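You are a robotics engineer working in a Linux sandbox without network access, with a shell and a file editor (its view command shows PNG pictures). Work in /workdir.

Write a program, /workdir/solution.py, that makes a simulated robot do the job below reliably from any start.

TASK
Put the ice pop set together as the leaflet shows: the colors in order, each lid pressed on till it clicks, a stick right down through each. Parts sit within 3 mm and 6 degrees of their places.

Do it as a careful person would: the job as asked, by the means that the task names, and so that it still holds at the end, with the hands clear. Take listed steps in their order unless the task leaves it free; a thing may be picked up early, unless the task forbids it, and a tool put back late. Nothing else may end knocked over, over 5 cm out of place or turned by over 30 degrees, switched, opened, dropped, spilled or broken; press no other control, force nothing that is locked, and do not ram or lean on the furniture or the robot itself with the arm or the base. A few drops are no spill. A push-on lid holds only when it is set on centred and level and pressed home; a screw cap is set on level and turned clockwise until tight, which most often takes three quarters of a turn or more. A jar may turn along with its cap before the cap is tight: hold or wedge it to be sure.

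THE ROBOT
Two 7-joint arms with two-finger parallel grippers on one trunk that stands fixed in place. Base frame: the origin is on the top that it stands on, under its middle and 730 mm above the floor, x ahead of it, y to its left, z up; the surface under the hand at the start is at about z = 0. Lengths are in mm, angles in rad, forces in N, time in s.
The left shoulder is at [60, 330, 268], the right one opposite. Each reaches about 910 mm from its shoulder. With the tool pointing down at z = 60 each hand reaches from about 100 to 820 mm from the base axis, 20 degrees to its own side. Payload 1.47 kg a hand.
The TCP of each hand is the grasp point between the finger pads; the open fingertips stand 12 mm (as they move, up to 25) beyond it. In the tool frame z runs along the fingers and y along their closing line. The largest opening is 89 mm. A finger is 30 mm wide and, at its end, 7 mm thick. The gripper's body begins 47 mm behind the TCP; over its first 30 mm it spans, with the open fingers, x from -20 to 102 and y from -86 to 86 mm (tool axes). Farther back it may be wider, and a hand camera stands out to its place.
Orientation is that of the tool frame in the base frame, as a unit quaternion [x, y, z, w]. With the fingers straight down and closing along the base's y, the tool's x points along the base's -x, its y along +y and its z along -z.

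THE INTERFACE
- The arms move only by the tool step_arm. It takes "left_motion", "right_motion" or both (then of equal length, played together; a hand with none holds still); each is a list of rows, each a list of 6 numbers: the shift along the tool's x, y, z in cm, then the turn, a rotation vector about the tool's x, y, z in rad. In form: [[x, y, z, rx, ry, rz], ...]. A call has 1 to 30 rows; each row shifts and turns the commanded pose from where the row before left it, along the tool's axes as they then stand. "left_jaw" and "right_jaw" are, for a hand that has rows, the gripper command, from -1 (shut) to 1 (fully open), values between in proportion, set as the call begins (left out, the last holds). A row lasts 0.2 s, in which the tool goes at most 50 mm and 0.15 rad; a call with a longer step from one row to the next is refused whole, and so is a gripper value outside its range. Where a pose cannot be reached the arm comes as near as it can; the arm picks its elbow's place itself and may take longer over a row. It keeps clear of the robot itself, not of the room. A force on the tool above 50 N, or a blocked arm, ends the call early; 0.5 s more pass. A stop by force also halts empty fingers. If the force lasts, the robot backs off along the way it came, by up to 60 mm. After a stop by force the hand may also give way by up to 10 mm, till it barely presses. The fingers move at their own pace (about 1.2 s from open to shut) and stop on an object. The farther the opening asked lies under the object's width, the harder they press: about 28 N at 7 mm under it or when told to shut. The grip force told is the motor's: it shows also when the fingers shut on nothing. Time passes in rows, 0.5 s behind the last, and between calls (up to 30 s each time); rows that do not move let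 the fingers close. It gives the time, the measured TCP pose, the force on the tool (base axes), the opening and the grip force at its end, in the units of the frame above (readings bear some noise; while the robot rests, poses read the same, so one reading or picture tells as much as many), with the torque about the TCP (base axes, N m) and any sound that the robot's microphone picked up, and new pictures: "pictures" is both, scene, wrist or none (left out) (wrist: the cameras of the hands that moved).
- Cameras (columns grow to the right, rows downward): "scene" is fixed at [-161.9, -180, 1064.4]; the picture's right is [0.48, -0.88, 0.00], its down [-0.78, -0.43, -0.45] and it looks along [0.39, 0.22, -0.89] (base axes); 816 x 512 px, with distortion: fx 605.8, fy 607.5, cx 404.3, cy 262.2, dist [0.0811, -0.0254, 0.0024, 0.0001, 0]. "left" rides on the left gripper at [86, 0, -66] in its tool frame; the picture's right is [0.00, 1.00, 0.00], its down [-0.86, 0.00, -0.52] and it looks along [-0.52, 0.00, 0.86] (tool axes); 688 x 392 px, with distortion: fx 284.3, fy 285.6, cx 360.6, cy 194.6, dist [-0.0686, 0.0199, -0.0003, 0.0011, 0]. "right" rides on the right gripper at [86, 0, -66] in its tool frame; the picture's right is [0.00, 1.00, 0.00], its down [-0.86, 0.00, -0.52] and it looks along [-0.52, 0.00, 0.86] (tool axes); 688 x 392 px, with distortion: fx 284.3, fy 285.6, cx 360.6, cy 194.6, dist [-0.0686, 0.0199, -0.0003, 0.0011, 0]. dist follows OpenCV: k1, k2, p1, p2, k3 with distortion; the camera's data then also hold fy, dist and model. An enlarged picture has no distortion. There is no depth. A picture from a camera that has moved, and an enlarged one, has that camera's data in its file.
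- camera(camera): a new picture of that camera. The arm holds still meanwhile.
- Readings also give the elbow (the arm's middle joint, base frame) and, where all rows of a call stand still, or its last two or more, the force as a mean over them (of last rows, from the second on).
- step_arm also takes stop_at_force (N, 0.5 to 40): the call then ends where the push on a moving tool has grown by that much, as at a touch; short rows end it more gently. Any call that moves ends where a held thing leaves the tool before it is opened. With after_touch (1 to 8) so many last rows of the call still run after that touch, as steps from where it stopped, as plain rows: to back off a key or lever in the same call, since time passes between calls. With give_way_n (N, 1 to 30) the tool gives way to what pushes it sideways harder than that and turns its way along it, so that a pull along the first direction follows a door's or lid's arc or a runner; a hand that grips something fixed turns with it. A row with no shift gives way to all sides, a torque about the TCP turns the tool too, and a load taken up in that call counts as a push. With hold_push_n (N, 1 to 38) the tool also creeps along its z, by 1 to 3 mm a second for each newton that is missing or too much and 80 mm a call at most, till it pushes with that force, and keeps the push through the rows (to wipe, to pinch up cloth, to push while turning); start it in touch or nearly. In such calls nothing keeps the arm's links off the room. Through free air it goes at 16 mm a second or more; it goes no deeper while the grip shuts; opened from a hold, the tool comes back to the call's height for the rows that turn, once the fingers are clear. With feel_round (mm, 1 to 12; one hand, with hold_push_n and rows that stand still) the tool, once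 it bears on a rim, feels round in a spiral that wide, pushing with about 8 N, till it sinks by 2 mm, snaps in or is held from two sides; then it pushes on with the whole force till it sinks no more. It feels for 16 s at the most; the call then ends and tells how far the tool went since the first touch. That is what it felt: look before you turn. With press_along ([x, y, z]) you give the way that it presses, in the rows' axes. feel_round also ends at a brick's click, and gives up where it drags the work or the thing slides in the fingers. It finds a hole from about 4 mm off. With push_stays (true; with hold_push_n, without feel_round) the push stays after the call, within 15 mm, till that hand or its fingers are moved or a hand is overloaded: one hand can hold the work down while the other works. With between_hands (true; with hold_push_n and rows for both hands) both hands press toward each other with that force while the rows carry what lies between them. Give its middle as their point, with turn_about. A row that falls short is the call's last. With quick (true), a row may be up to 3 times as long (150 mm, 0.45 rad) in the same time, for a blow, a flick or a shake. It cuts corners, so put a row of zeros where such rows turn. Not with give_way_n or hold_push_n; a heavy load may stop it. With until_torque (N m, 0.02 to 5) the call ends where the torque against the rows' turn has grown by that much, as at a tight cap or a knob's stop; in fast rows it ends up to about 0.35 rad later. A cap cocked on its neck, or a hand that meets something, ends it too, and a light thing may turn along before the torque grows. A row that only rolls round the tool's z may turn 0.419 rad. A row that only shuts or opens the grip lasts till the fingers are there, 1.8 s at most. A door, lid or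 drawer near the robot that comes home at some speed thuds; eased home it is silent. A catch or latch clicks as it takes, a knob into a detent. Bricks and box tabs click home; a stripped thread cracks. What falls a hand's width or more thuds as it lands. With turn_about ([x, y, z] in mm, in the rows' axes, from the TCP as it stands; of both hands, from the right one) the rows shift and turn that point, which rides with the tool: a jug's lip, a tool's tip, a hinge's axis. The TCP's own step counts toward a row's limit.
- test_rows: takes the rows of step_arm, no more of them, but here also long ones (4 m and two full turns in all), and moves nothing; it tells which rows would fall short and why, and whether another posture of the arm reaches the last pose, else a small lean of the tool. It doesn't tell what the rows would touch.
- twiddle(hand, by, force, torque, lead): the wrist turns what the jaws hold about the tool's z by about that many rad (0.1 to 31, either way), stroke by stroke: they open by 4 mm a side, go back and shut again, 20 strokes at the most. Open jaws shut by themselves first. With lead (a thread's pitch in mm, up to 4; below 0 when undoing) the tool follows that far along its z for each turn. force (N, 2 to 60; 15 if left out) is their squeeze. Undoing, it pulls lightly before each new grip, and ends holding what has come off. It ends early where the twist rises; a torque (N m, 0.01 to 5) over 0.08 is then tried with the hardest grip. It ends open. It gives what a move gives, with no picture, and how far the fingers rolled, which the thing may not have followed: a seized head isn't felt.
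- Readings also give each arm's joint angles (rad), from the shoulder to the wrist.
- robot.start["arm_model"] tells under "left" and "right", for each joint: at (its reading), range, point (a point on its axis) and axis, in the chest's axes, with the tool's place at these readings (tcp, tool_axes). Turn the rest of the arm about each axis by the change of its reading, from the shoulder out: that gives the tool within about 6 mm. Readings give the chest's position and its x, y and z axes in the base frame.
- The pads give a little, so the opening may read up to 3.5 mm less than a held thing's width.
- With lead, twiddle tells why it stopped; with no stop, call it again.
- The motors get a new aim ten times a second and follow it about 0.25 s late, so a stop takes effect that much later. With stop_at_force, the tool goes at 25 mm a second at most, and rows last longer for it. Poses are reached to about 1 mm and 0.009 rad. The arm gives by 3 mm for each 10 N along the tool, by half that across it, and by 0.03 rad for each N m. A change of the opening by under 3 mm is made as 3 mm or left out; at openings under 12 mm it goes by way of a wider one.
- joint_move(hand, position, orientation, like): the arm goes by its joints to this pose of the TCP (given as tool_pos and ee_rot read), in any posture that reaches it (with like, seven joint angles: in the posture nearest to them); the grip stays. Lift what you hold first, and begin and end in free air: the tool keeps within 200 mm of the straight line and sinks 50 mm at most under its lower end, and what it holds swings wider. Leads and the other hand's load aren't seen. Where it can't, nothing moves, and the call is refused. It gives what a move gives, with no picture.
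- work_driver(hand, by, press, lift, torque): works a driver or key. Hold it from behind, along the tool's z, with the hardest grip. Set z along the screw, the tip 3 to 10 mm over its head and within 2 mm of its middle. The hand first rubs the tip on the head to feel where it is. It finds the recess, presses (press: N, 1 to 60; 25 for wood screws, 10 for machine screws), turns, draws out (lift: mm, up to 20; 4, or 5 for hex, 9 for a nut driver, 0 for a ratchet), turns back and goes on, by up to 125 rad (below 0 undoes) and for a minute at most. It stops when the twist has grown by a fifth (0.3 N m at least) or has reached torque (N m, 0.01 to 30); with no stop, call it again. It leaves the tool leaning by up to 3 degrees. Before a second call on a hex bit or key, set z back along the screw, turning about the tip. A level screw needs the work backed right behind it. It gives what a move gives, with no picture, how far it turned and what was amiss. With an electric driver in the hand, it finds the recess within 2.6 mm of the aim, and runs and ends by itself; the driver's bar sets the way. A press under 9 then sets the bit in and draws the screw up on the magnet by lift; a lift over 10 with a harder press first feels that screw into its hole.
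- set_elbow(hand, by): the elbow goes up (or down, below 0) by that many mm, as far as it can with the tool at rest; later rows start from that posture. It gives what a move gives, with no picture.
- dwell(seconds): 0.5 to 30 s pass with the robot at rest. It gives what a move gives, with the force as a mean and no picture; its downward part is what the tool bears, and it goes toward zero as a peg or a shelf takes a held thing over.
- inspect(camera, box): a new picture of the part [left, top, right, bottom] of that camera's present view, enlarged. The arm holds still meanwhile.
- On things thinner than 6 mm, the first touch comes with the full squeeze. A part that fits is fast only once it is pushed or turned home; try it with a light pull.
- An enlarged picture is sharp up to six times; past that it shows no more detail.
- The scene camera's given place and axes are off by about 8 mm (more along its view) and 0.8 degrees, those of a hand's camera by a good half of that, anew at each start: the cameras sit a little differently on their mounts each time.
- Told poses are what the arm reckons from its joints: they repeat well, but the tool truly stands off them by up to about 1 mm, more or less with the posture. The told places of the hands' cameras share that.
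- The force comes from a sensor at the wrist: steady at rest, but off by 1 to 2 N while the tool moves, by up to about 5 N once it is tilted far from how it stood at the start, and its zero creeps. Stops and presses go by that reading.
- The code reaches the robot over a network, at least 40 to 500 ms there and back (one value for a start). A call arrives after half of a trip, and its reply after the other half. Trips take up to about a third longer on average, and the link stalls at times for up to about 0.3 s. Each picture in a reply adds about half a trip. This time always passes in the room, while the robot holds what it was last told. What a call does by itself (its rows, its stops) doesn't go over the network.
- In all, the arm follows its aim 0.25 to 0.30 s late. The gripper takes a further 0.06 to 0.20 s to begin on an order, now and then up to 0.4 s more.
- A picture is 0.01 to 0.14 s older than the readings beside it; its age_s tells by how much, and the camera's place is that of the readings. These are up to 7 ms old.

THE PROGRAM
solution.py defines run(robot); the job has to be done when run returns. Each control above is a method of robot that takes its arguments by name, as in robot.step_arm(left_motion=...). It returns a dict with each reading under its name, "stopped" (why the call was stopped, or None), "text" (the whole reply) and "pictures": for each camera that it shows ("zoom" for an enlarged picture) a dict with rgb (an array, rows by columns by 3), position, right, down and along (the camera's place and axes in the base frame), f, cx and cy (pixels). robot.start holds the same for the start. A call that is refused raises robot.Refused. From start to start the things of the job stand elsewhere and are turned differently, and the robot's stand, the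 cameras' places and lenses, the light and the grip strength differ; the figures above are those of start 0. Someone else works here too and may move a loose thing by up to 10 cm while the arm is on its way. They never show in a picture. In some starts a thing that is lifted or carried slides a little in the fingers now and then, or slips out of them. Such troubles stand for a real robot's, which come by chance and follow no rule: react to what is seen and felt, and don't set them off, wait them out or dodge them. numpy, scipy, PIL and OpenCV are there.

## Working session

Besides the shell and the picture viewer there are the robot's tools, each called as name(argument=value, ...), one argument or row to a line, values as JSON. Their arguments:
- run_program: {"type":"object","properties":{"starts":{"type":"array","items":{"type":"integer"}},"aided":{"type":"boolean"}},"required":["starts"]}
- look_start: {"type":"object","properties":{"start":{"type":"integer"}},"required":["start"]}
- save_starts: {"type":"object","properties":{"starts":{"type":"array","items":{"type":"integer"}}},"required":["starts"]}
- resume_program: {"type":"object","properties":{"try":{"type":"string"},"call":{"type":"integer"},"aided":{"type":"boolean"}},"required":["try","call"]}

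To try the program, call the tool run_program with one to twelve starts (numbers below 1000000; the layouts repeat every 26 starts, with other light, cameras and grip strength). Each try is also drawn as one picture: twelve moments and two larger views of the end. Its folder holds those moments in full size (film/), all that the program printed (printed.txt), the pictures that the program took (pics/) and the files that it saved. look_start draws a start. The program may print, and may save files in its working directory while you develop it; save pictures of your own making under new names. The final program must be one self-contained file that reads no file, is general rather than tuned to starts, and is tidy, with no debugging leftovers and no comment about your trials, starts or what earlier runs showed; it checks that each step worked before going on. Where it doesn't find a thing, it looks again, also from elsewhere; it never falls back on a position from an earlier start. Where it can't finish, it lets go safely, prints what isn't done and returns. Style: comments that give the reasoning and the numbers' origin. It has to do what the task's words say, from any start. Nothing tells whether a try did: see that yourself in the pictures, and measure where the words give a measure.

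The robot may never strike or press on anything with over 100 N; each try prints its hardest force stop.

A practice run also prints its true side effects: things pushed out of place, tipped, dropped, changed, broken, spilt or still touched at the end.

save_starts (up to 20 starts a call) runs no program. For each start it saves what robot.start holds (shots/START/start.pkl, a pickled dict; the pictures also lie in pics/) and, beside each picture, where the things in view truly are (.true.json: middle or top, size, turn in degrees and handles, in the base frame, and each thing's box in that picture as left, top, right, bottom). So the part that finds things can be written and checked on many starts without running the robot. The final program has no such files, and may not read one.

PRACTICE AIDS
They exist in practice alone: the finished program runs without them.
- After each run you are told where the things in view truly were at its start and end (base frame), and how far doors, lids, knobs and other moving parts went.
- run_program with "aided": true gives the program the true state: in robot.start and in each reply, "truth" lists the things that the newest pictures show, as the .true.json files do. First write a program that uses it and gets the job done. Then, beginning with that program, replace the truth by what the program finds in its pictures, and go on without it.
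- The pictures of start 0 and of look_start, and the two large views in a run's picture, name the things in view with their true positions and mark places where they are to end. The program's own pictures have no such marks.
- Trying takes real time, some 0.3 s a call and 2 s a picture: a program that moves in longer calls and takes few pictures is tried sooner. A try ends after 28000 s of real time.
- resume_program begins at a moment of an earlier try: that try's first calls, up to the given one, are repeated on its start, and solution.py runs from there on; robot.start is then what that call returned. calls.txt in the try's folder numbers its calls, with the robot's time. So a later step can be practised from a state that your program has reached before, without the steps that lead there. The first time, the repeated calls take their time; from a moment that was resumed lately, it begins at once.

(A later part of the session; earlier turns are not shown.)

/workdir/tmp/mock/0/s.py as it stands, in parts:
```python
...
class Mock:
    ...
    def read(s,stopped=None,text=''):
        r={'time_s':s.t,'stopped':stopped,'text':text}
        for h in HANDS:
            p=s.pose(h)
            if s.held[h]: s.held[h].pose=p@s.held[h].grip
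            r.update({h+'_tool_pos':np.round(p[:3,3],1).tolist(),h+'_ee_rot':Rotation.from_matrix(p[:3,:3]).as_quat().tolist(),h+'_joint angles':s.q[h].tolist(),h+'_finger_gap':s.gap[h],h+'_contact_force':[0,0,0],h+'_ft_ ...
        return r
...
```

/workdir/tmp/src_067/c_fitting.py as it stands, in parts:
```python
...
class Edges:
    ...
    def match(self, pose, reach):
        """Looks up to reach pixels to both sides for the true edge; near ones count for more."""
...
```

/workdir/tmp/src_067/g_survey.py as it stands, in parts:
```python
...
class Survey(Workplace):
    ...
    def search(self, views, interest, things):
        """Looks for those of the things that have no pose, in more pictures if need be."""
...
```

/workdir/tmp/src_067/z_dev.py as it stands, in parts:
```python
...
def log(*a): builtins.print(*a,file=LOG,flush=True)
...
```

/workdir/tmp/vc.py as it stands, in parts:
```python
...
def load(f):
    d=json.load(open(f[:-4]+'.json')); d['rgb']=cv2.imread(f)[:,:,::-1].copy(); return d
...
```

```bash
cd /workdir; n=$(grep -n "#98 t=" runs/068_start147/log.txt | head -1 | cut -d: -f1); sed -n "$n,+50p" runs/068_start147/log.txt | cut -c1-250; python - <<'E'
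import cv2,numpy as np
ims=[cv2.resize(cv2.imread('/workdir/runs/068_start147/fits/%03d.jpg'%k),(688,392)) for k in range(6,18)]
cv2.imwrite('/workdir/tmp/v.png',np.vstack([np.hstack(ims[i:i+3]) for i in range(0,12,3)]))
E
```

```text
   #98 t=235.4 step_ l [302.8, 115.0, 100.8] F [0.3, 0.8, -1.5] gap 12.1 q [0.54, 0.07, -0.02, 2.36, 0.33, 1.19, -2.73]   
TROUBLE in place the stand does not go into its place
   #99 t=237.6 step_ l [301.6, 114.4, 175.9] F [-0.1, 1.0, -1.4] gap 12.1 q [0.53, -0.08, -0.01, 2.28, 0.3, 1.39, -2.66]   
vantage [0.0, -70.0, 50.0] 0.73 40.00
   #100 t=239.0 joint l [287.0, 183.3, 220.9] F [0.0, 0.6, -1.8] gap 12.1 q [0.37, -0.27, 0.0, 2.34, 0.23, 1.56, -2.75]   
   #102 inspect left [184, 165, 400, 288]
measure tray share 0.28 pose [314.3, -22.9, 0.0, -84.4, -0.0, 0.0] change [-0.1, 9.1, 0.0, 0.8, -0.0, 0.0]
      fit picture 9
measure tray share 0.10 pose [297.1, -24.7, -0.0, -86.1, -0.0, 0.0] change [-0.0, -4.3, -0.0, -0.9, 0.0, -0.0]
      fit picture 10
vantage [0.0, 70.0, 50.0] 0.73 40.00
   #103 t=242.8 joint l [298.5, 44.6, 221.1] F [0.3, 0.8, -0.2] gap 12.1 q [0.5, -0.02, 0.16, 2.09, 0.35, 1.48, -2.51]   
   #105 inspect left [308, 165, 524, 288]
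measure tray share 0.55 pose [298.0, -24.5, 0.0, -83.9, -0.0, 0.0] change [0.2, -8.5, 0.0, 1.3, 0.0, 0.0]
      fit picture 11
measure tray share 0.17 pose [297.1, -24.6, 0.0, -86.5, -0.0, 0.0] change [-0.1, -3.2, 0.0, -1.4, -0.0, -0.0]
      fit picture 12
vantage [-50.0, -70.0, 50.0] 0.85 40.00
   #106 t=246.0 joint l [336.8, 188.3, 221.6] F [0.2, 0.4, 0.2] gap 12.1 q [0.33, -0.13, -0.01, 2.19, 0.2, 1.56, -2.79]   
   #108 inspect left [160, 155, 559, 382]
measure stand share 0.62 pose [326.0, 188.5, 153.0, 94.2, -0.5, -0.7] change [-0.4, 1.2, 7.3, -0.9, 0.1, 0.0]
      fit picture 13
measure stand share 0.67 pose [326.3, 189.0, 145.2, 94.4, -1.2, -0.8] change [-0.2, 1.0, -0.6, -0.6, -0.0, 0.8]
      fit picture 14
measure stand share 0.67 pose [326.3, 189.0, 145.2, 94.4, -1.2, -0.8] change [-0.2, 0.9, -0.6, -0.7, -0.0, 0.8]
      fit picture 15
   #109 t=249.1 joint l [294.9, 113.4, 168.3] F [0.4, 1.0, 0.3] gap 12.1 q [0.43, -0.09, 0.09, 2.32, 0.33, 1.36, -2.66]   
test_rows every row is in reach
   #111 t=251.0 step_ l [307.6, 107.7, 135.4] F [0.7, 1.8, 3.5] gap 12.1 q [0.43, -0.02, 0.1, 2.34, 0.33, 1.24, -2.67]  stopped in row 5 (left hand): the force on the tool passed its limit at 50  ['stops so far: 1, the hardest at 50 N']
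TROUBLE the left arm was stopped: stopped in row 5 (left hand): the force on the tool passed its limit at 50 N (the readings are from after the stop); the commanded pose is now the measured one
   #112 t=254.3 step_ l [307.5, 106.3, 228.9] F [0.0, 0.4, 0.0] gap 12.1 q [0.42, -0.14, 0.09, 2.19, 0.32, 1.51, -2.61]   ['stops so far: 1, the hardest at 50 N']
   #113 t=256.2 joint l [117.0, 82.0, 168.8] F [0.1, 0.7, -0.3] gap 12.1 q [1.14, -0.26, 0.02, 2.48, 0.21, 1.4, -2.85]   ['stops so far: 1, the hardest at 50 N']
   #114 t=260.9 step_ l [117.8, 81.5, 80.3] F [-0.4, 0.8, 1.3] gap 12.1 q [1.14, -0.07, 0.04, 2.58, 0.24, 1.11, -2.91] {'stop_at_force': 5.0} stopped in row 20 (left hand): the force on the tool changed by as much as  ['stops so far: 1, the hardest a
   #115 t=262.1 step_ l [118.6, 80.9, 80.1] F [-0.2, 1.3, 1.8] gap 12.1 q [1.13, -0.06, 0.04, 2.58, 0.24, 1.11, -2.91] {'stop_at_force': 5.0} stopped in row 3 (left hand): the force on the tool changed by as much as w ['stops so far: 1, the hardest a
   #116 t=263.7 step_ l [118.6, 80.9, 80.1] F [-0.2, 0.9, 0.3] gap 32.0 q [1.13, -0.06, 0.04, 2.58, 0.24, 1.11, -2.91] {'left_jaw': -0.277027027027027}  ['stops so far: 1, the hardest at 50 N']
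   #117 t=266.1 step_ l [118.4, 81.6, 158.0] F [-0.4, 1.1, 0.2] gap 32.0 q [1.12, -0.24, 0.04, 2.5, 0.22, 1.37, -2.86]   ['stops so far: 1, the hardest at 50 N']
   #118 t=267.4 step_ l [118.4, 81.5, 157.9] F [-0.3, 0.8, 0.2] gap 32.0 q [1.12, -0.24, 0.04, 2.5, 0.22, 1.37, -2.86] {'left_jaw': -0.2792792792792792}  ['stops so far: 1, the hardest at 50 N']
   #119 t=268.8 step_ l [118.4, 81.5, 157.9] F [-0.4, 1.0, 0.3] gap 32.0 q [1.12, -0.24, 0.04, 2.5, 0.22, 1.37, -2.86]   ['stops so far: 1, the hardest at 50 N']
   #120 t=271.3 joint l [343.3, 240.3, 286.0] F [-0.4, 0.5, 0.4] gap 32.0 q [0.18, -0.34, 0.01, 2.19, 0.14, 1.62, -1.9]   ['stops so far: 1, the hardest at 50 N']
   #121 t=274.2 joint l [275.8, 516.0, 420.6] F [-0.2, 0.6, 0.8] gap 32.0 q [-0.79, -0.45, 0.01, 1.89, 0.07, 1.86, -0.96]   ['stops so far: 1, the hardest at 50 N']
   #122 t=276.2 joint l [22.2, 545.8, 539.9] F [0.2, 0.2, 0.2] gap 32.0 q [-1.73, -0.56, -0.01, 1.59, -0.0, 2.11, 0.01]   ['stops so far: 1, the hardest at 50 N']
   #123 t=278.9 joint r [268.9, -529.2, 488.5] F [0.0, 0.5, 0.1] gap 10.5 q [-0.91, -0.44, -0.0, 1.69, 0.17, 1.94, -0.62]   ['stops so far: 1, the hardest at 50 N']
   #124 t=280.8 joint r [403.9, -273.8, 432.5] F [-0.1, 0.8, 0.0] gap 10.5 q [-0.11, -0.32, 0.02, 1.79, 0.35, 1.78, -1.27]   ['stops so far: 1, the hardest at 50 N']
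   #125 t=283.5 joint r [261.1, 16.2, 374.6] F [-0.1, 0.5, 0.2] gap 10.5 q [0.7, -0.19, 0.02, 1.89, 0.51, 1.62, -1.9]   ['stops so far: 1, the hardest at 50 N']
   #127 camera right 
   #128 t=287.9 joint r [405.2, -275.2, 433.4] F [0.1, 0.9, 0.0] gap 10.5 q [-0.12, -0.31, 0.02, 1.79, 0.34, 1.78, -1.27]   ['stops so far: 1, the hardest at 50 N']
   #129 t=289.8 joint r [268.1, -530.5, 489.2] F [-0.3, 0.9, 0.3] gap 10.5 q [-0.9, -0.44, -0.01, 1.69, 0.17, 1.94, -0.62]   ['stops so far: 1, the hardest at 50 N']
   #130 t=292.4 joint r [22.4, -547.0, 539.8] F [-0.1, 0.5, 0.1] gap 10.5 q [-1.72, -0.56, -0.01, 1.59, -0.01, 2.11, 0.01]   ['stops so far: 1, the hardest at 50 N']
   #131 t=295.2 joint l [267.7, 529.6, 488.9] F [-0.6, 0.4, 0.3] gap 32.0 q [-0.9, -0.43, -0.01, 1.68, 0.16, 1.95, -0.63]   ['stops so far: 1, the hardest at 50 N']
   #132 t=297.9 joint l [404.0, 274.2, 433.4] F [-0.7, 0.5, 0.8] gap 32.0 q [-0.1, -0.32, 0.01, 1.79, 0.34, 1.78, -1.27]   ['stops so far: 1, the hardest at 50 N']
   #133 t=300.5 joint l [260.5, -15.5, 374.7] F [-0.2, 0.9, 1.0] gap 32.0 q [0.72, -0.2, 0.02, 1.9, 0.52, 1.62, -1.91]   ['stops so far: 1, the hardest at 50 N']
```

View /workdir/tmp/v.png

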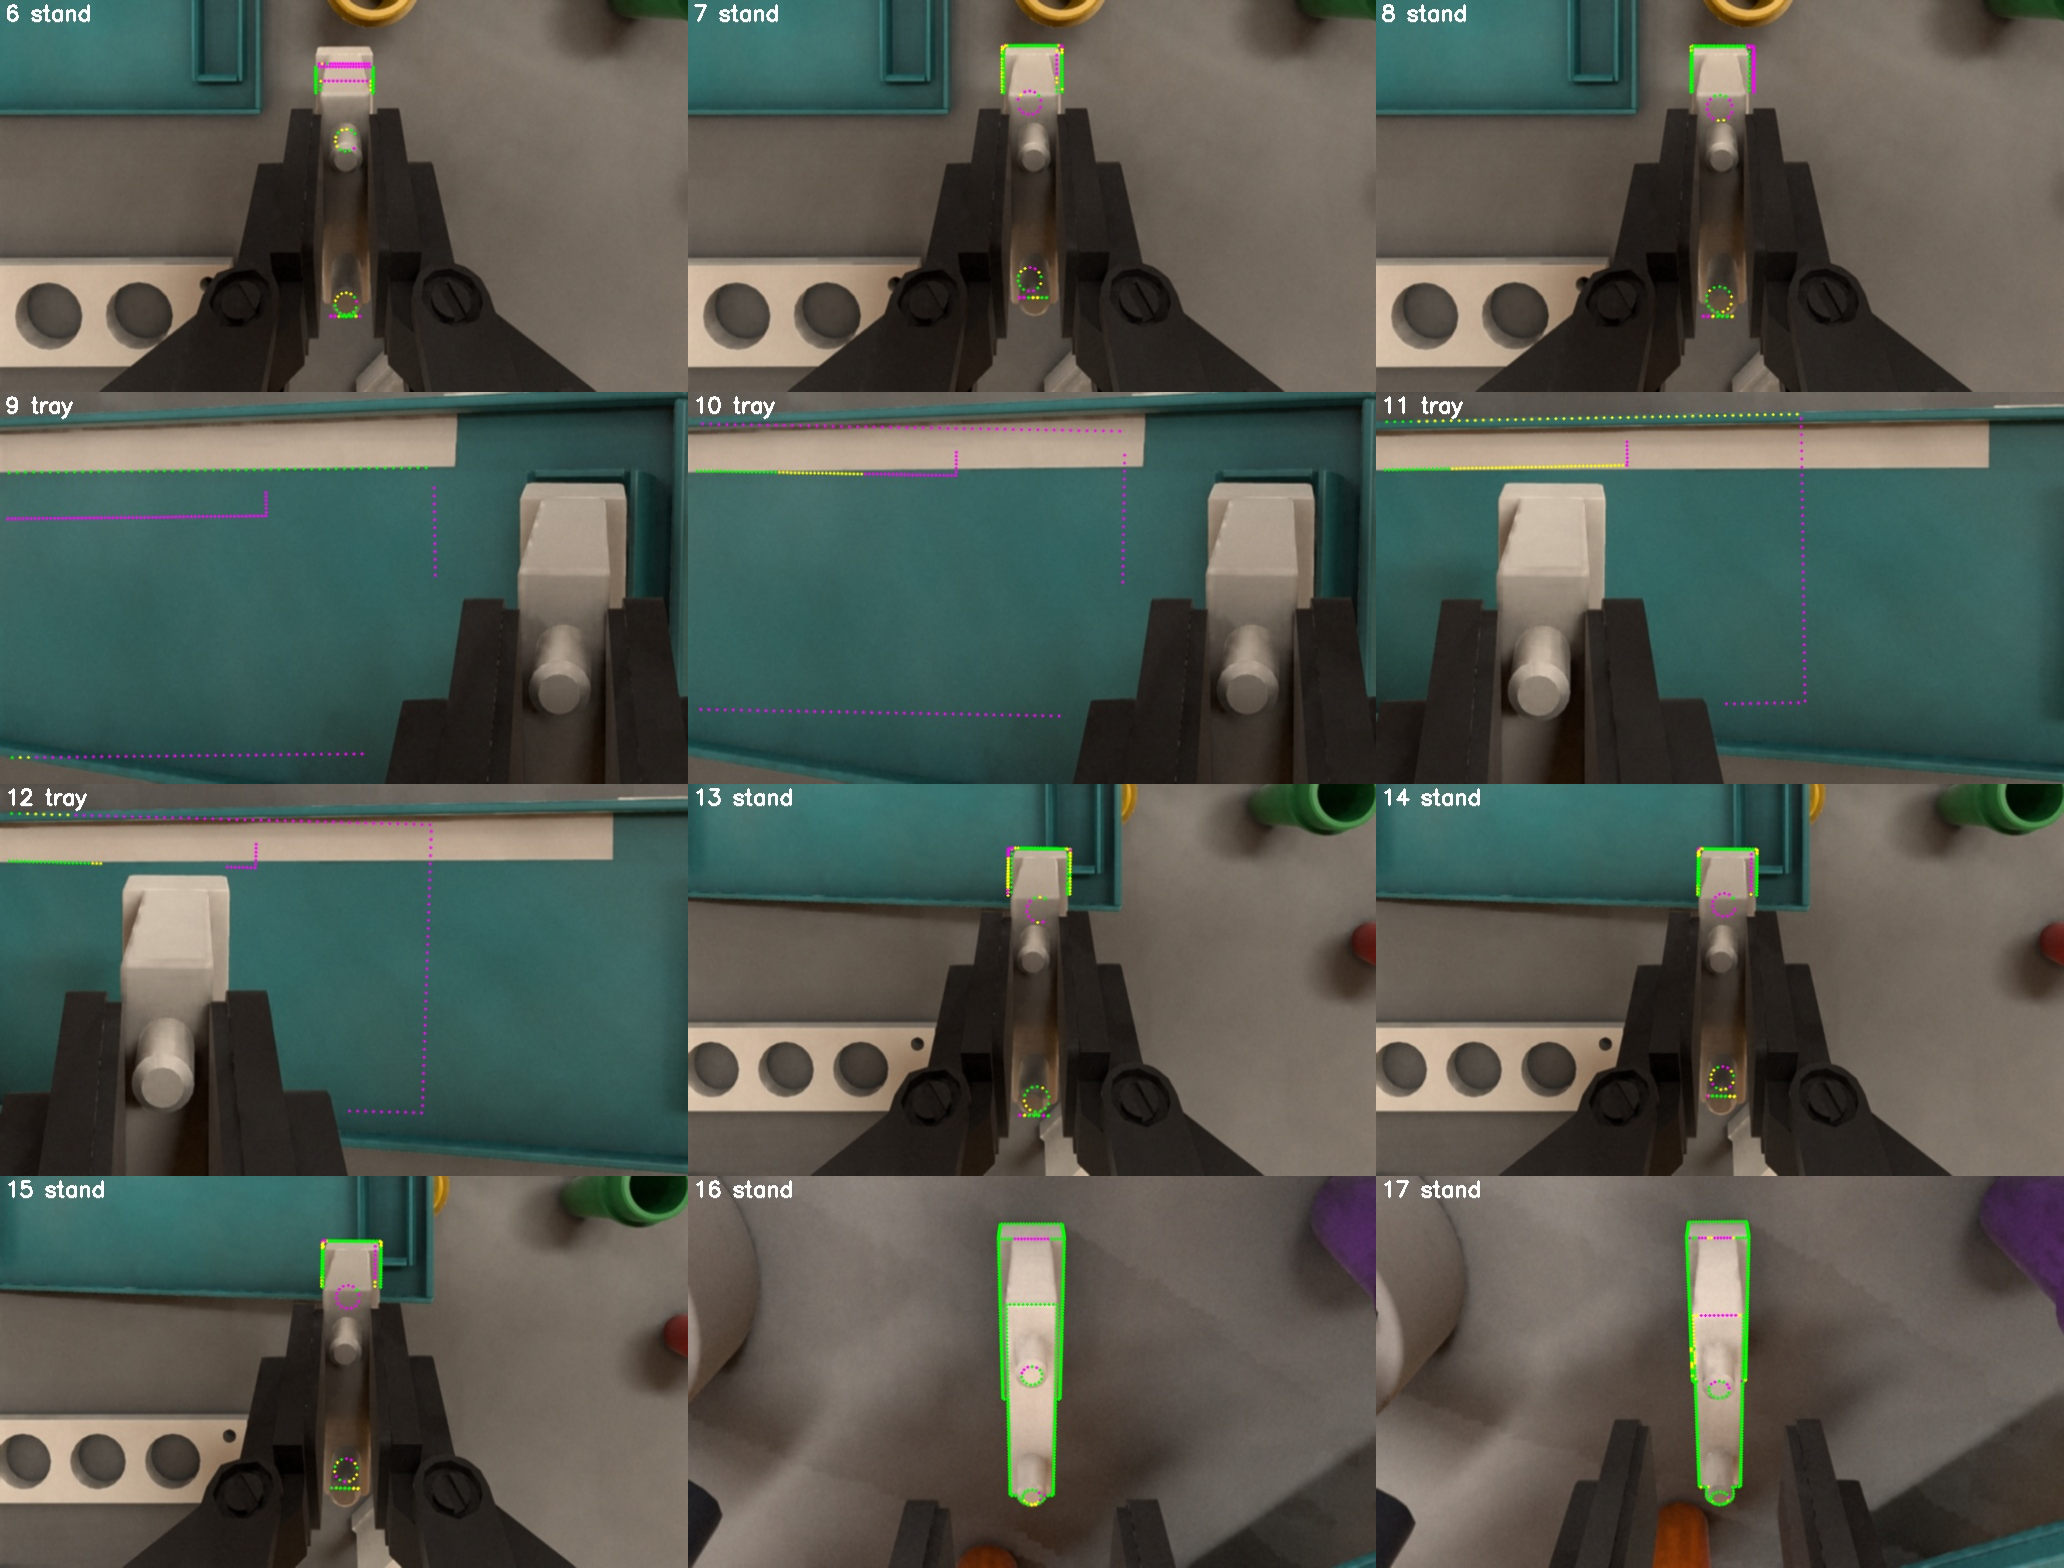

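```bash
cd /workdir; cat src/c_fitting.py; ls tmp/*.py | tr '\n' ' '
```

```text
# ---------------------------------------------------------------------------------------------
# Measuring: a part's edges are fitted to those in the pictures
# ---------------------------------------------------------------------------------------------

def sample(image, pixels, outside=0.0):
    """The image at an array of pixels (rows x columns x 2), interpolated."""
    return cv2.remap(image, pixels.astype(np.float32), None, cv2.INTER_LINEAR,
                     borderMode=cv2.BORDER_CONSTANT, borderValue=[outside] * 4)


class Edges:
    """Points on the edges that a view should show of a thing: where they lie on the thing, the
    way inward in the picture and the paint that lies that way."""

    def __init__(self, view, thing, others):
        shape, pose = thing.shape, thing.pose
        eye_level = carry(inverse(pose), view.eye)[2]
        loops = [(paint, loop, False) for paint, loop in shape.marks if loop[0, 2] < eye_level]
        for piece in shape.pieces if shape.silhouette else ():
            pixels = view.project(carry(pose, piece.corners)).astype(np.float32)
            order = cv2.convexHull(pixels, clockwise=True, returnPoints=False)[:, 0]
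            loops.append((thing.paint if shape.silhouette == "own" else "any", piece.corners[order], True))
        covered = view.draw(shape, pose)
        for other in others.things if thing.paint in COLOURS else ():
            if other.paint == thing.paint:      # a lid has no outline against its mold
                covered |= view.silhouette(other)
        itself = Solids([thing])
        self.scale = view.scale_at(thing.middle)
        spacing = max(1.0, 3.0 / self.scale)
        points, normals, paints = [np.zeros((0, 3))], [np.zeros((0, 2))], []
        for paint, loop, is_silhouette in loops:
            loop = np.vstack([loop, loop[:1]])
            run = np.r_[0, np.cumsum(np.linalg.norm(np.diff(loop, axis=0), axis=1))]
            stops = np.arange(spacing / 2, run[-1], max(spacing, run[-1] / 300))
            here, ahead = (np.column_stack([np.interp(stops + by, run, c) for c in loop.T])
                           for by in (0, 0.02))
            pixels = view.project(carry(pose, here))
            way = view.project(carry(pose, ahead)) - pixels
            inward = unit(way)[:, ::-1] * (1, -1)
            keep = view.inside(pixels, 6) & (sample(view.clear.astype(np.uint8), pixels[None])[0] > 0)
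            keep &= np.linalg.norm(way, axis=1) > 0.004 * self.scale      # not end on
            if is_silhouette:
                keep &= sample(covered, (pixels - 2.5 * inward)[None])[0] == 0
            elif paint == "any":
                keep &= ~itself.hide(carry(pose, here), view.eye, margin=-0.3)
            points.append(here[keep])
            normals.append(inward[keep])
            paints += [paint] * int(keep.sum())
        points, normals = np.vstack(points), np.vstack(normals)
        keep = ~others.hide(carry(pose, points), view.eye)
        if shape.blind:
            keep &= ~shape.blind(points)
        self.view, self.points, self.normals = view, points[keep], normals[keep]
        self.paints = np.array(paints, dtype=str)[keep]

    def steps(self, pixels, blur, coarse=False):
        """By how much the paint rises inward, at rows of trial pixels for the points."""
        rise = np.zeros(pixels.shape[:2], np.float32)
        for paint in set(self.paints):
            mine = self.paints == paint
            slopes = sample(self.view.slopes(paint, blur, coarse), pixels[:, mine])
            half = slopes.shape[2] // 2
            across = (slopes[..., :half] * self.normals[mine, :1]
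                      + slopes[..., half:] * self.normals[mine, 1:])
            rise[:, mine] = across[..., 0] if half == 1 else np.linalg.norm(across, axis=2)
        return rise

    def match(self, pose, reach):
        """Looks up to reach pixels to both sides for the true edge; near ones count for more."""
        pixels = self.view.project(carry(pose, self.points))
        offsets = np.arange(-reach - 1, reach + 1.01, 0.5)
        rise = self.steps(pixels + offsets[:, None, None] * self.normals, 0.8)
        before, here, after = rise[:-2], rise[1:-1], rise[2:]
        merit = here * ((here >= before) & (here > after)) / (1 + (offsets[1:-1, None] / reach * 2) ** 2)
        pick = merit.argmax(0), np.arange(len(pixels))
        bend = np.minimum(before[pick] - 2 * here[pick] + after[pick], -1e-6)
        found = offsets[1:-1][pick[0]] + 0.25 * (before[pick] - after[pick]) / bend
        self.found = pixels + np.clip(found, -reach - 1, reach + 1)[:, None] * self.normals
        self.weight = smoothstep(here[pick], 0.02, 0.08) * (merit[pick] > 0)

    def misses(self, pose, inset=0.0):
        offsets = self.view.project(carry(pose, self.points)) - self.found
        return (offsets * self.normals).sum(1) + inset * self.scale


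class Doubt:
    """How far a thing may be from its pose: standard deviations along and round the axes of a
    frame. By default that is the thing's own frame."""

    def __init__(self, thing, spread, about=None):
        self.spread = np.maximum(np.array(spread, float), 1e-3)
        self.about = thing.pose if about is None else about
        self.within = inverse(self.about) @ thing.pose

    def pose(self, step):
        return self.about @ screw(step) @ self.within


def painted(view, thing, others):
    """The share of the thing's outline that has its paint 2 mm farther in."""
    edges = Edges(view, thing, others)
    pixels = view.project(carry(thing.pose, edges.points)) + 2 * edges.scale * edges.normals
    return sample(view.likeness(thing.paint), pixels[None]).mean() if len(pixels) else 0.0


def importance(slopes):
    """Shares for edge points, from how far each unknown moves each of them across its edge. Half goes
    by leverage: the few points on a stick's tip tell its swing, which all the others do not."""
    leverage = (slopes * np.linalg.solve(slopes.T @ slopes + 0.1 * len(slopes) * np.eye(slopes.shape[1]),
                                         slopes.T).T).sum(1) + 1e-9
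    return (1 / len(slopes) + leverage / leverage.sum()) / 2


def snap(edges, doubt):
    """The step within the doubt that lays most edge points on edges: a random search that
    narrows round its best, on ever sharper pictures. It needs no close first guess."""
    random = np.random.default_rng(0)
    best = np.zeros(6)
    for narrowing in (1.6, 0.45, 0.15):
        def pixels_at(step):
            return edges.view.project(carry(doubt.pose(step), edges.points))
        pixels = pixels_at(best)
        flow = np.array([pixels_at(best + 0.1 * change) - pixels for change in np.diag(doubt.spread)]) * 10
        trials = random.normal(0, narrowing, (900, 6)) * (np.arange(900) > 0)[:, None]
        blur = np.clip(0.2 * narrowing * np.sqrt((flow ** 2).sum((0, 2)).mean()), 1.0, 8.0)
        rise = edges.steps(pixels + np.tensordot(trials, flow, 1), round(blur), coarse=True)
        doubtful = ((best / doubt.spread + trials) ** 2).sum(1)
        merit = np.sqrt(np.maximum(rise, 0)) @ importance((flow * edges.normals).sum(2).T)
        best = best + trials[(merit - 0.002 * doubtful).argmax()] * doubt.spread
    return best


def fit(views, thing, others, spread, about=None, mount=None):
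    """Gives the thing's pose and the share of its edge that lies on an edge of the pictures.
    With mount, the camera's mount is fitted as well and comes as a third result."""
    doubt = Doubt(thing, spread, about)
    # The unknowns: the pose; how far bevels and blur set the edges in, which would otherwise pass
    # for distance; the mount; and the arm's own error in each view, which would pass for the mount's.
    scale = np.r_[doubt.spread, 0.3]
    if mount is not None:
        scale = np.r_[scale, np.repeat([3.0, 0.6] + [0.2, 0.04] * len(views), 3)]
    state = np.zeros(len(scale))
    groups = []
    for view in views:
        edges = Edges(view, thing, others)
        if len(edges.points) >= 15:
            loose = doubt if mount is None else Doubt(thing, (5, 5, 3, 0.5, 0.5, 1.5))
            step = snap(edges, loose)
            edges = Edges(view, thing.at(loose.pose(step)), others)
            if len(edges.points) >= 15:
                edges.match(loose.pose(step), 4)
                groups.append(edges)
                state[:6] = step if mount is None else 0

    def misses(state):
        for view, error in zip(views, state[13:].reshape(-1, 6)):
            view.remount(mount @ screw(state[7:13]) @ screw(error))
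        pose = doubt.pose(state[:6])
        return np.concatenate([edges.misses(pose, state[6]) for edges in groups])

    def slopes(state):
        moved = np.column_stack([misses(state + 0.01 * change) for change in np.diag(scale)])
        return (moved - misses(state)[:, None]) * 100

    for tolerances in ((6, 3, 1.5), (1.5, 1, 0.8), (0.8, 0.8, 0.8)):
        if groups:
            # Neighbouring points err together, by the pixel and by the model's faults alike.
            weight = np.concatenate([edges.weight / (2.5 + (0.5 * edges.scale) ** 2) for edges in groups])
            for tolerance in tolerances:
                slope, now = slopes(state), misses(state)
                trust = weight / (1 + (now / tolerance) ** 2)
                state = state - scale * np.linalg.solve(slope.T * trust @ slope + np.eye(len(scale)),
                                                        slope.T * trust @ now + state / scale)
            misses(state)
        pose = doubt.pose(state[:6])
        groups = [edges for edges in (Edges(edges.view, thing.at(pose), others) for edges in groups)
                  if len(edges.points)]
        for edges in groups:
            edges.match(pose, 3)
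    found = [edges.weight * (abs(edges.misses(pose, state[6])) < 0.8 + 0.2 * edges.scale) for edges in groups]
    share = np.concatenate(found) @ importance(slopes(state)[:, :6]) if found else 0.0
    return (pose, share) + (() if mount is None else (mount @ screw(state[7:13]),))
tmp/b_all.py tmp/b_held.py tmp/b_rest.py tmp/b_slide.py tmp/b_slide_show.py tmp/b_white.py tmp/b_white2.py tmp/b_white3.py tmp/bury.py tmp/c107.py tmp/c107b.py tmp/cal0.py tmp/cal1.py tmp/calb.py tmp/calc.py tmp/callno.py tmp/calv.py tmp/chk.py tmp/dev.py tmp/dr2.py tmp/drops.py tmp/e1.py tmp/e10.py tmp/e11.py tmp/e12.py tmp/e13.py tmp/e14.py tmp/e15.py tmp/e16.py tmp/e2.py tmp/e3.py tmp/e4.py tmp/e5.py tmp/e6.py tmp/e60.py tmp/e7.py tmp/e8.py tmp/e9.py tmp/ed.py tmp/final_a.py tmp/final_b.py tmp/fing.py tmp/fs.py tmp/idstat.py tmp/idstat2.py tmp/lay.py tmp/leaf.py tmp/lids.py tmp/lids2.py tmp/lids3.py tmp/main_bury.py tmp/main_drop.py tmp/main_final.py tmp/main_full.py tmp/main_p.py tmp/main_plate.py tmp/main_r.py tmp/main_survey.py tmp/main_x.py tmp/mastfit.py tmp/mc.py tmp/mc2.py tmp/mem.py tmp/mk.py tmp/mock.py tmp/mont.py tmp/off.py tmp/p_uni.py tmp/pole.py tmp/pr.py tmp/pr2.py tmp/probes.py tmp/prof.py tmp/recal.py tmp/recal2.py tmp/run_force.py tmp/shares.py tmp/sheet.py tmp/simplan.py tmp/slide.py tmp/slides.py tmp/slides2.py tmp/sm.py tmp/t1.py tmp/t10.py tmp/t10b.py tmp/t11.py tmp/t19.py tmp/t19b.py tmp/t19c.py tmp/t22.py tmp/t32.py tmp/t40.py tmp/t46.py tmp/t6.py tmp/t67.py tmp/t67b.py tmp/t70.py tmp/t71.py tmp/t72.py tmp/t73.py tmp/t74.py tmp/t_all.py tmp/t_arm.py tmp/t_b21.py tmp/t_b6.py tmp/t_ball.py tmp/t_board.py tmp/t_dim.py tmp/t_dim2.py tmp/t_fit.py tmp/t_fit2.py tmp/t_g.py tmp/t_id.py tmp/t_kin.py tmp/t_near.py tmp/t_self.py tmp/t_set.py tmp/t_stick.py tmp/t_w2.py tmp/t_wall.py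 tmp/t_way3.py tmp/t_way3b.py tmp/t_wood.py tmp/tab.py tmp/vc.py tmp/wide.py tmp/ystat.py 
```

```bash
cd /workdir; grep -l "cases" tmp/*.py; sed -n 1,110p src/b_vision.py
```

```text
tmp/b_held.py
tmp/b_rest.py
tmp/b_slide.py
tmp/dev.py
tmp/mc.py
tmp/slide.py


# ---------------------------------------------------------------------------------------------
# Pictures
# ---------------------------------------------------------------------------------------------

# Each paint's hue and how far it strays in light and shade, once the table is made gray.
HUES = {"red": (1, 9), "orange": (22, 8), "yellow": (46, 11), "green": (135, 22),
        "purple": (272, 25), "teal": (186, 18), "brown": (18, 14), "wood": (30, 12)}
TOOL_TO_CAMERA = frame((86.5, 0, -67), 0, -31.1) @ frame(yaw=90)   # as the robot tells it


def smoothstep(values, low, high):
    return np.clip((values - low) / (high - low), 0, 1)


class View:
    """A picture with its camera. mount is the camera's true pose in its told one; gray is the
    table's colour, which a wide picture measures for itself."""

    def __init__(self, picture, mount, gap, gray=None, robot=(), arm=None):
        self.arm = arm
        self.robot = list(robot)        # the robot's own links as they stood, which may be in view
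        self.told = np.eye(4)
        axes = np.column_stack([picture[name] for name in ("right", "down", "along")])
        self.told[:3, :3] = Rotation.from_matrix(axes).as_matrix()
        self.told[:3, 3] = picture["position"]
        self.focal = np.array([picture["f"], picture.get("fy", picture["f"])])
        self.centre = np.array([picture["cx"], picture["cy"]])
        self.lens = np.array(picture.get("dist", np.zeros(5)), float)
        self.height, self.width = picture["rgb"].shape[:2]
        self.remount(mount)
        self.mask_fingers(gap)
        rgb = cv2.GaussianBlur(picture["rgb"].astype(np.float32), (0, 0), 0.8)
        self.gray = self._table_colour(rgb) if gray is None else gray
        self.rgb = rgb / self.gray.astype(np.float32)          # the table is now about (1, 1, 1)
        self.hue, self.saturation, self.value = cv2.split(cv2.cvtColor(self.rgb, cv2.COLOR_RGB2HSV))

    def remount(self, mount):
        self.pose = self.told @ mount
        self.eye = self.pose[:3, 3]

    def mask_fingers(self, gap):
        fingers = self.draw(finger_shape(gap), self.told @ inverse(TOOL_TO_CAMERA))
        self.clear = ~cv2.dilate(fingers, np.ones((3, 3)), iterations=int(self.focal[0] / 40)).astype(bool)

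    def with_gap(self, gap):
        view = copy.copy(self)
        view.mask_fingers(gap)
        return view

    def from_tool(self, tool):
        """The same camera with the tool elsewhere, to tell what it would see from there."""
        view = copy.copy(self)
        view.told = tool @ TOOL_TO_CAMERA
        view.remount(np.eye(4))
        return view

    def sees(self, points, obstacles, step):
        pixels = self.project(points)
        seen = sample(self.clear.astype(np.uint8), pixels[None])[0] > 0
        seen[seen] = ~obstacles.hide(points[seen], self.eye, step)
        return seen

    def _table_colour(self, rgb):
        """The table is the commonest gray; the paper is twice as light, the fingers are black."""
        pixels = rgb[self.clear][::7]
        top = pixels.max(1)
        grays = pixels[(np.ptp(pixels, axis=1) < 0.26 * top) & (top > 45) & (top < 165)]
        if len(grays) < 100:
            return np.full(3, 100.0)
        level = grays.mean(1)
        return np.median(grays[abs(level / np.percentile(level, 40) - 1) < 0.25], axis=0)

    def project(self, points):
        local = (points - self.eye) @ self.pose[:3, :3]
        x, y = np.moveaxis(local[..., :2] / np.maximum(local[..., 2:], 5.0), -1, 0)
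        k1, k2, p1, p2 = self.lens[:4]
        r = np.minimum(x * x + y * y, 2.5)      # the lens formula holds within the picture only
        gain = 1 + r * (k1 + r * k2)
        bent = np.stack([x * gain + 2 * p1 * x * y * (r < 2.5) + p2 * (r + 2 * x * x) * (r < 2.5),
                         y * gain + p1 * (r + 2 * y * y) * (r < 2.5) + 2 * p2 * x * y * (r < 2.5)], -1)
        return bent * self.focal + self.centre

    def onto(self, pixels, z):
        """Where the pixels' rays meet the level z."""
        matrix = np.array([[self.focal[0], 0, self.centre[0]], [0, self.focal[1], self.centre[1]],
                           [0, 0, 1]])
        flat = cv2.undistortPoints(np.array(pixels, float).reshape(-1, 1, 2), matrix, self.lens)
        rays = np.c_[flat[:, 0], np.ones(len(flat))] @ self.pose[:3, :3].T
        return self.eye + rays * ((z - self.eye[2]) / np.minimum(rays[:, 2], -1e-3))[:, None]

    def inside(self, pixels, margin=0):
        return ((pixels >= margin) & (pixels <= (self.width - 1 - margin,
                                                 self.height - 1 - margin))).all(-1)

    def scale_at(self, point):
        """Pixels to the mm at that point."""
        return self.focal[0] / max((point - self.eye) @ self.pose[:3, 2], 30.0)

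    def draw(self, shape, pose, window=None):
        """The shape's silhouette as a mask of the picture, or of a (left, top, right, bottom)."""
        left, top, right, bottom = window or (0, 0, self.width, self.height)
        mask = np.zeros((bottom - top, right - left), np.uint8)
        loops = [(piece.corners, 1) for piece in shape.pieces] + [(h, 0) for h in shape.holes]
        for corners, paint in loops:
            pixels = self._in_front(carry(pose, corners))
            if len(pixels):
                hull = cv2.convexHull(np.rint((pixels - (left, top)) * 16).astype(np.int32))
                cv2.fillConvexPoly(mask, hull, paint, shift=4)
```

```bash
cd /workdir; cat tmp/b_held.py; cat tmp/dev.py | head -70; cat > tmp/held_stats.py <<'E'
import glob,re,sys,numpy as np,pickle,collections
# for each measure_load event: the trials' shares and changes
ev=[]
for d in sorted(sum((glob.glob('/workdir/runs/%s*'%a) for a in sys.argv[1:]),[])):
    try: L=open(d+'/log.txt').read().split('\n')
    except: continue
    cur=None; tilt=None
    for i,l in enumerate(L):
        if l.startswith('PLAN'): tilt=re.search(r'tilt (\S+) width (\S+)',l).groups()
        m=re.match(r'   #(\d+) inspect',l)
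        if m: cur=[d[-12:],int(m.group(1)),tilt,None,[]]
        m=re.match(r'measure (.*) share (\S+) pose (\[.*\]) change (\[.*\])',l)
        if m and cur:
            n=int(L[i+1].split()[-1])
            try: held=pickle.load(open(d+'/cases/%03d.pkl'%n,'rb'))['held']
            except: held=False
            if held:
                if not cur[4]: ev.append(cur); cur[3]=m.group(1)
                cur[4].append((float(m.group(2)),eval(m.group(4)),n))
pickle.dump(ev,open('/workdir/tmp/held_ev.pkl','wb'))
print(len(ev))
c=collections.defaultdict(list)
for d,n,t,name,tr in ev:
    k=max(range(len(tr)),key=lambda k:tr[k][0]-(0,.1,.15)[k]); s,ch,f=tr[k]
    c[name.split()[-1]].append(s)
    if 'stick' not in name and (abs(ch[0])>2.5 or abs(ch[4])>3 or s<0.7): print(d,n,name,t,'trial',k,s,ch,'fit',f)
for k,v in c.items(): print(k,len(v),np.percentile(v,[1,5,25,50]).round(2))
E
python tmp/held_stats.py 060 061 065 066 068
```

```text
# in-hand measurement benchmark: how far the part's foot ends from the reference, with made-up slides
exec(open('tmp/dev.py').read())
import re
if os.environ.get('PATCH'): exec(open(os.environ['PATCH']).read())
def cases(run):
    L=open(f'runs/{run}/log.txt').read().split('\n'); k=0
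    for i,l in enumerate(L):
        if l.startswith('PLAN'): k=0; bad=False
        if l.startswith(('touch','TROUBLE')): bad=True
        if l.startswith('measure') and not L[i-1].strip().startswith('fit pic'):
            n=int(L[i+1].split()[-1]); c=pickle.load(open(f'runs/{run}/cases/{n:03d}.pkl','rb'))
            if c['held']:
                k+=1
                if k==int(os.environ.get("K",2)) and not bad: yield n
def old_logic(view,part,others,about):
    turn = 0.7 * bool(part.shape.period); swing = {PLATE: 0.6, STICK: 1.5}.get(part.shape, 1.0)
    best,needed=None,.4
    for spread in [(0.8, 0.5, 0.5, 0.4, swing, turn), (3, 0.5, 3, 0.4, 5 * swing, turn),(6, 0.5, 6, 0.4, 12 * swing, turn)]:
        if needed<1:
            pose,share=fit([view],part,others,spread,about)
            if share>needed: best,needed=pose,share+float(os.environ.get('GAIN',.18))
    return best,needed
logic=globals().get('logic',old_logic)
SL=[(0,0,0,0,0,0),(3,0,0,0,0,0),(0,0,3,0,0,0),(0,0,0,0,4,0),(0,0,-2,0,-3,0)]
R=[]
for run in sys.argv[2:]:
    for n in cases(run):
        v,t,o,c=load_case(run,n); ab=c['about']; others=Solids(o); r=[]
        for s in SL:
            p,sh=logic(v,t.at(ab@screw(np.array(s,float))@inverse(ab)@t.pose),others,ab)
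            if not r and os.environ.get('SELF') and p is not None: t.pose=p
            foot=np.array([0,0,0.]) if t.pose[2,2]>0 else np.array([0,0,t.shape.high[2]])
            r.append(np.nan if p is None else np.linalg.norm((carry(p,foot)-carry(t.pose,foot))[:2]))
        R.append((run,n,t.name.split()[-1],r))
pickle.dump(R,open(sys.argv[1],'wb'))
import json,glob,pickle,time,sys,os
exec(''.join(open(f).read() for f in sorted(glob.glob('/workdir/src/[a-y]_*.py'))))
np.set_printoptions(precision=2,suppress=True,linewidth=170)
def keep(*a): pass
def loadpic(f):
    d=json.load(open(f[:-4]+'.json')); d['rgb']=cv2.imread(f)[:,:,::-1].copy(); return d
def overlay(view,things,others=None,rgb=None,scale=1):
    im=np.clip(view.rgb*view.gray,0,255).astype(np.uint8)[:,:,::-1].copy() if rgb is None else rgb[:,:,::-1].copy()
    im=cv2.resize(im,None,fx=scale,fy=scale,interpolation=cv2.INTER_CUBIC)
    for t in things:
        e=Edges(view,t,others or Solids([]))
        if not len(e.points): continue
        e.match(t.pose,3); m=e.misses(t.pose); p=view.project(carry(t.pose,e.points))
        for q,w,mm in zip(p,e.weight,m):
            cv2.circle(im,tuple(np.rint(((q+.5)*scale-.5)*16).astype(int)),12,(0,255,0) if w>.5 and abs(mm)<1 else ((0,255,255) if w>.5 else (255,0,255)),-1,cv2.LINE_AA,4)
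    return im[::-1,::-1]
def sheet(ims,cols,out='/workdir/tmp/a.png'):
    H=max(i.shape[0] for i in ims); W=max(i.shape[1] for i in ims)
    ims=[np.pad(i,((0,H-i.shape[0]),(0,W-i.shape[1]),(0,0))) for i in ims]
    while len(ims)%cols: ims.append(ims[0]*0)
    cv2.imwrite(out,np.vstack([np.hstack(ims[i:i+cols]) for i in range(0,len(ims),cols)]))
def p6(p): return np.r_[p[:3,3],Rotation.from_matrix(p[:3,:3]).as_euler('ZYX',degrees=True)]
def s6(p): return np.r_[p[:3,3],Rotation.from_matrix(p[:3,:3]).as_rotvec(degrees=True)]
def note(*a): pass
def mkthing(n,p):
    sh={'leaflet':(BOARD,'paper'),'tray':(TRAY,'teal'),'stick block':(BLOCK,'brown'),'rack plate':(PLATE,'white'),'stand':(STAND,'white'),'stick':(STICK,'wood')}.get(n) or ({'mold':MOLD,'lid':LID}[n.split()[1]],n.split()[0])
    return Thing(n,*sh,pose=p)
_J={}
def load_case(run,n):
    c=pickle.load(open(f'/workdir/runs/{run}/cases/{n:03d}.pkl','rb'))
    if run not in _J: _J[run]={f:json.load(open(f)) for f in glob.glob(f'/workdir/runs/{run}/pics/*zoom.json')}
    f=min(_J[run],key=lambda f:np.linalg.norm(np.array(_J[run][f]['position'])-c['told'][:3,3])+1e-4*abs(_J[run][f]['f']-c.get('f',0)))
    v=View(loadpic(f[:-5]+'.png'),c['mount'],c['gap'],c['gray'])
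    return v,mkthing(*c['thing']),[mkthing(*o) for o in c['others']],c
597
065_start114 505 green lid ('23', '16') trial 0 0.66 [0.0, 0.3, 1.4, 0.0, 0.1, 0.0] fit 100
065_start114 534 green lid ('0', '16') trial 0 0.68 [-0.3, 1.1, 1.4, 0.0, 0.1, 0.1] fit 107
065_start117 543 green lid ('-30', '16') trial 0 0.68 [-0.1, 0.9, 0.3, 0.0, 0.2, 0.1] fit 97
065_start118 281 orange mold ('-15', '37') trial 0 0.9 [-1.5, -0.2, -1.1, -0.0, -3.4, 0.0] fit 43
065_start119 184 red mold ('-30', '37') trial 0 0.47 [-0.0, 0.6, -0.5, 0.0, -0.9, -0.2] fit 36
065_start119 238 yellow mold ('0', '37') trial 0 0.59 [0.5, 2.2, -1.2, -0.0, 0.0, -0.6] fit 53
065_start119 303 purple mold ('0', '37') trial 0 0.63 [0.5, 2.5, -1.1, 0.0, -0.2, -0.3] fit 68
065_start119 402 orange lid ('0', '16') trial 0 0.52 [0.1, 2.5, -0.4, 0.0, 0.4, 0.3] fit 89
065_start119 489 yellow lid ('0', '16') trial 0 0.69 [-0.0, 2.7, -0.7, 0.0, 0.3, 0.3] fit 102
065_start119 503 yellow lid ('0', '16') trial 1 0.99 [-0.0, 0.6, 0.1, -0.0, -3.5, 0.2] fit 107
065_start119 562 green lid ('0', '16') trial 1 0.38 [0.9, 1.5, -0.9, -0.0, -0.0, 0.2] fit 117
065_start119 623 purple lid ('-30', '16') trial 0 0.54 [-0.1, 0.2, 0.4, -0.0, -0.0, 0.0] fit 130
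065_start119 654 purple lid ('0', '16') trial 0 0.54 [0.1, 2.4, -0.5, 0.0, 0.3, 0.3] fit 139
065_start121 494 green lid ('-23', '16') trial 1 0.74 [-3.0, -0.3, 1.3, 0.0, -1.1, -0.1] fit 88
065_start122 528 green lid ('0', '16') trial 0 0.65 [-0.8, -0.1, 0.8, 0.0, 0.1, 0.0] fit 108
065_start122 566 purple lid ('0', '16') trial 0 0.67 [-0.8, -0.1, 1.1, -0.0, 0.1, -0.0] fit 117
066_start124 566 green lid ('-30', '16') trial 0 0.59 [-0.2, 0.3, 0.1, 0.0, 0.1, 0.1] fit 98
066_start125 513 green lid ('0', '16') trial 1 0.57 [-0.9, 0.8, 1.1, -0.0, -0.1, 0.1] fit 92
066_start128 450 yellow lid ('-30', '16') trial 0 0.55 [-0.0, 0.3, -0.3, 0.0, 0.8, 0.1] fit 91
066_start128 526 green lid ('0', '16') trial 0 0.68 [-0.1, -0.1, 1.1, -0.0, 0.1, -0.0] fit 105
066_start129 315 green mold ('37', '43') trial 0 0.69 [1.0, 0.3, -0.2, 0.0, -0.4, -0.0] fit 51
066_start129 584 green lid ('0', '16') trial 0 0.66 [-0.2, 1.3, -0.5, -0.0, -0.0, 0.2] fit 109
068_start143 569 green lid ('0', '16') trial 0 0.69 [0.1, -0.3, 0.7, -0.0, 0.1, -0.0] fit 102
068_start144 138 stand ('45', '12') trial 2 0.41 [-5.7, -0.4, 5.4, 0.2, 12.6, -0.2] fit 10
068_start144 233 stand ('-30', '12') trial 1 0.88 [1.0, 0.1, -10.3, -0.4, -7.0, -0.1] fit 33
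068_start145 504 purple lid ('-30', '16') trial 0 0.54 [-0.1, -0.1, 0.2, -0.0, 0.0, -0.1] fit 89
068_start147 92 stand ('30', '12') trial 1 0.75 [-8.5, -0.4, -5.3, 0.5, -0.6, 0.3] fit 7
068_start147 108 stand ('30', '12') trial 0 0.62 [-0.4, 1.2, 7.3, -0.9, 0.1, 0.0] fit 13
068_start149 206 red mold ('0', '37') trial 0 0.91 [0.7, -0.5, 0.2, -0.0, -3.1, 0.2] fit 37
068_start149 503 green lid ('-30', '16') trial 0 0.68 [-0.3, -0.6, 0.3, 0.0, 0.4, 0.0] fit 99
068_start149 533 green lid ('0', '16') trial 0 0.47 [0.3, 0.7, -1.2, 0.0, 0.1, 0.1] fit 107
068_start149 608 purple lid ('65', '44.30') trial 0 0.69 [0.2, 0.0, 1.2, 0.0, 0.0, 0.0] fit 117
068_start150 302 orange mold ('37', '43') trial 0 0.62 [0.9, 0.7, 1.4, -0.0, -1.2, 0.2] fit 42
068_start150 524 orange lid ('-30', '16') trial 0 0.69 [0.1, 0.2, 0.8, 0.0, -0.1, -0.1] fit 88
stick 152 [0.73 0.85 0.98 1.  ]
stand 70 [0.55 0.74 0.86 0.9 ]
plate 30 [0.74 0.76 0.82 0.86]
mold 146 [0.6  0.76 0.88 0.96]
lid 199 [0.52 0.66 0.78 0.89]
```

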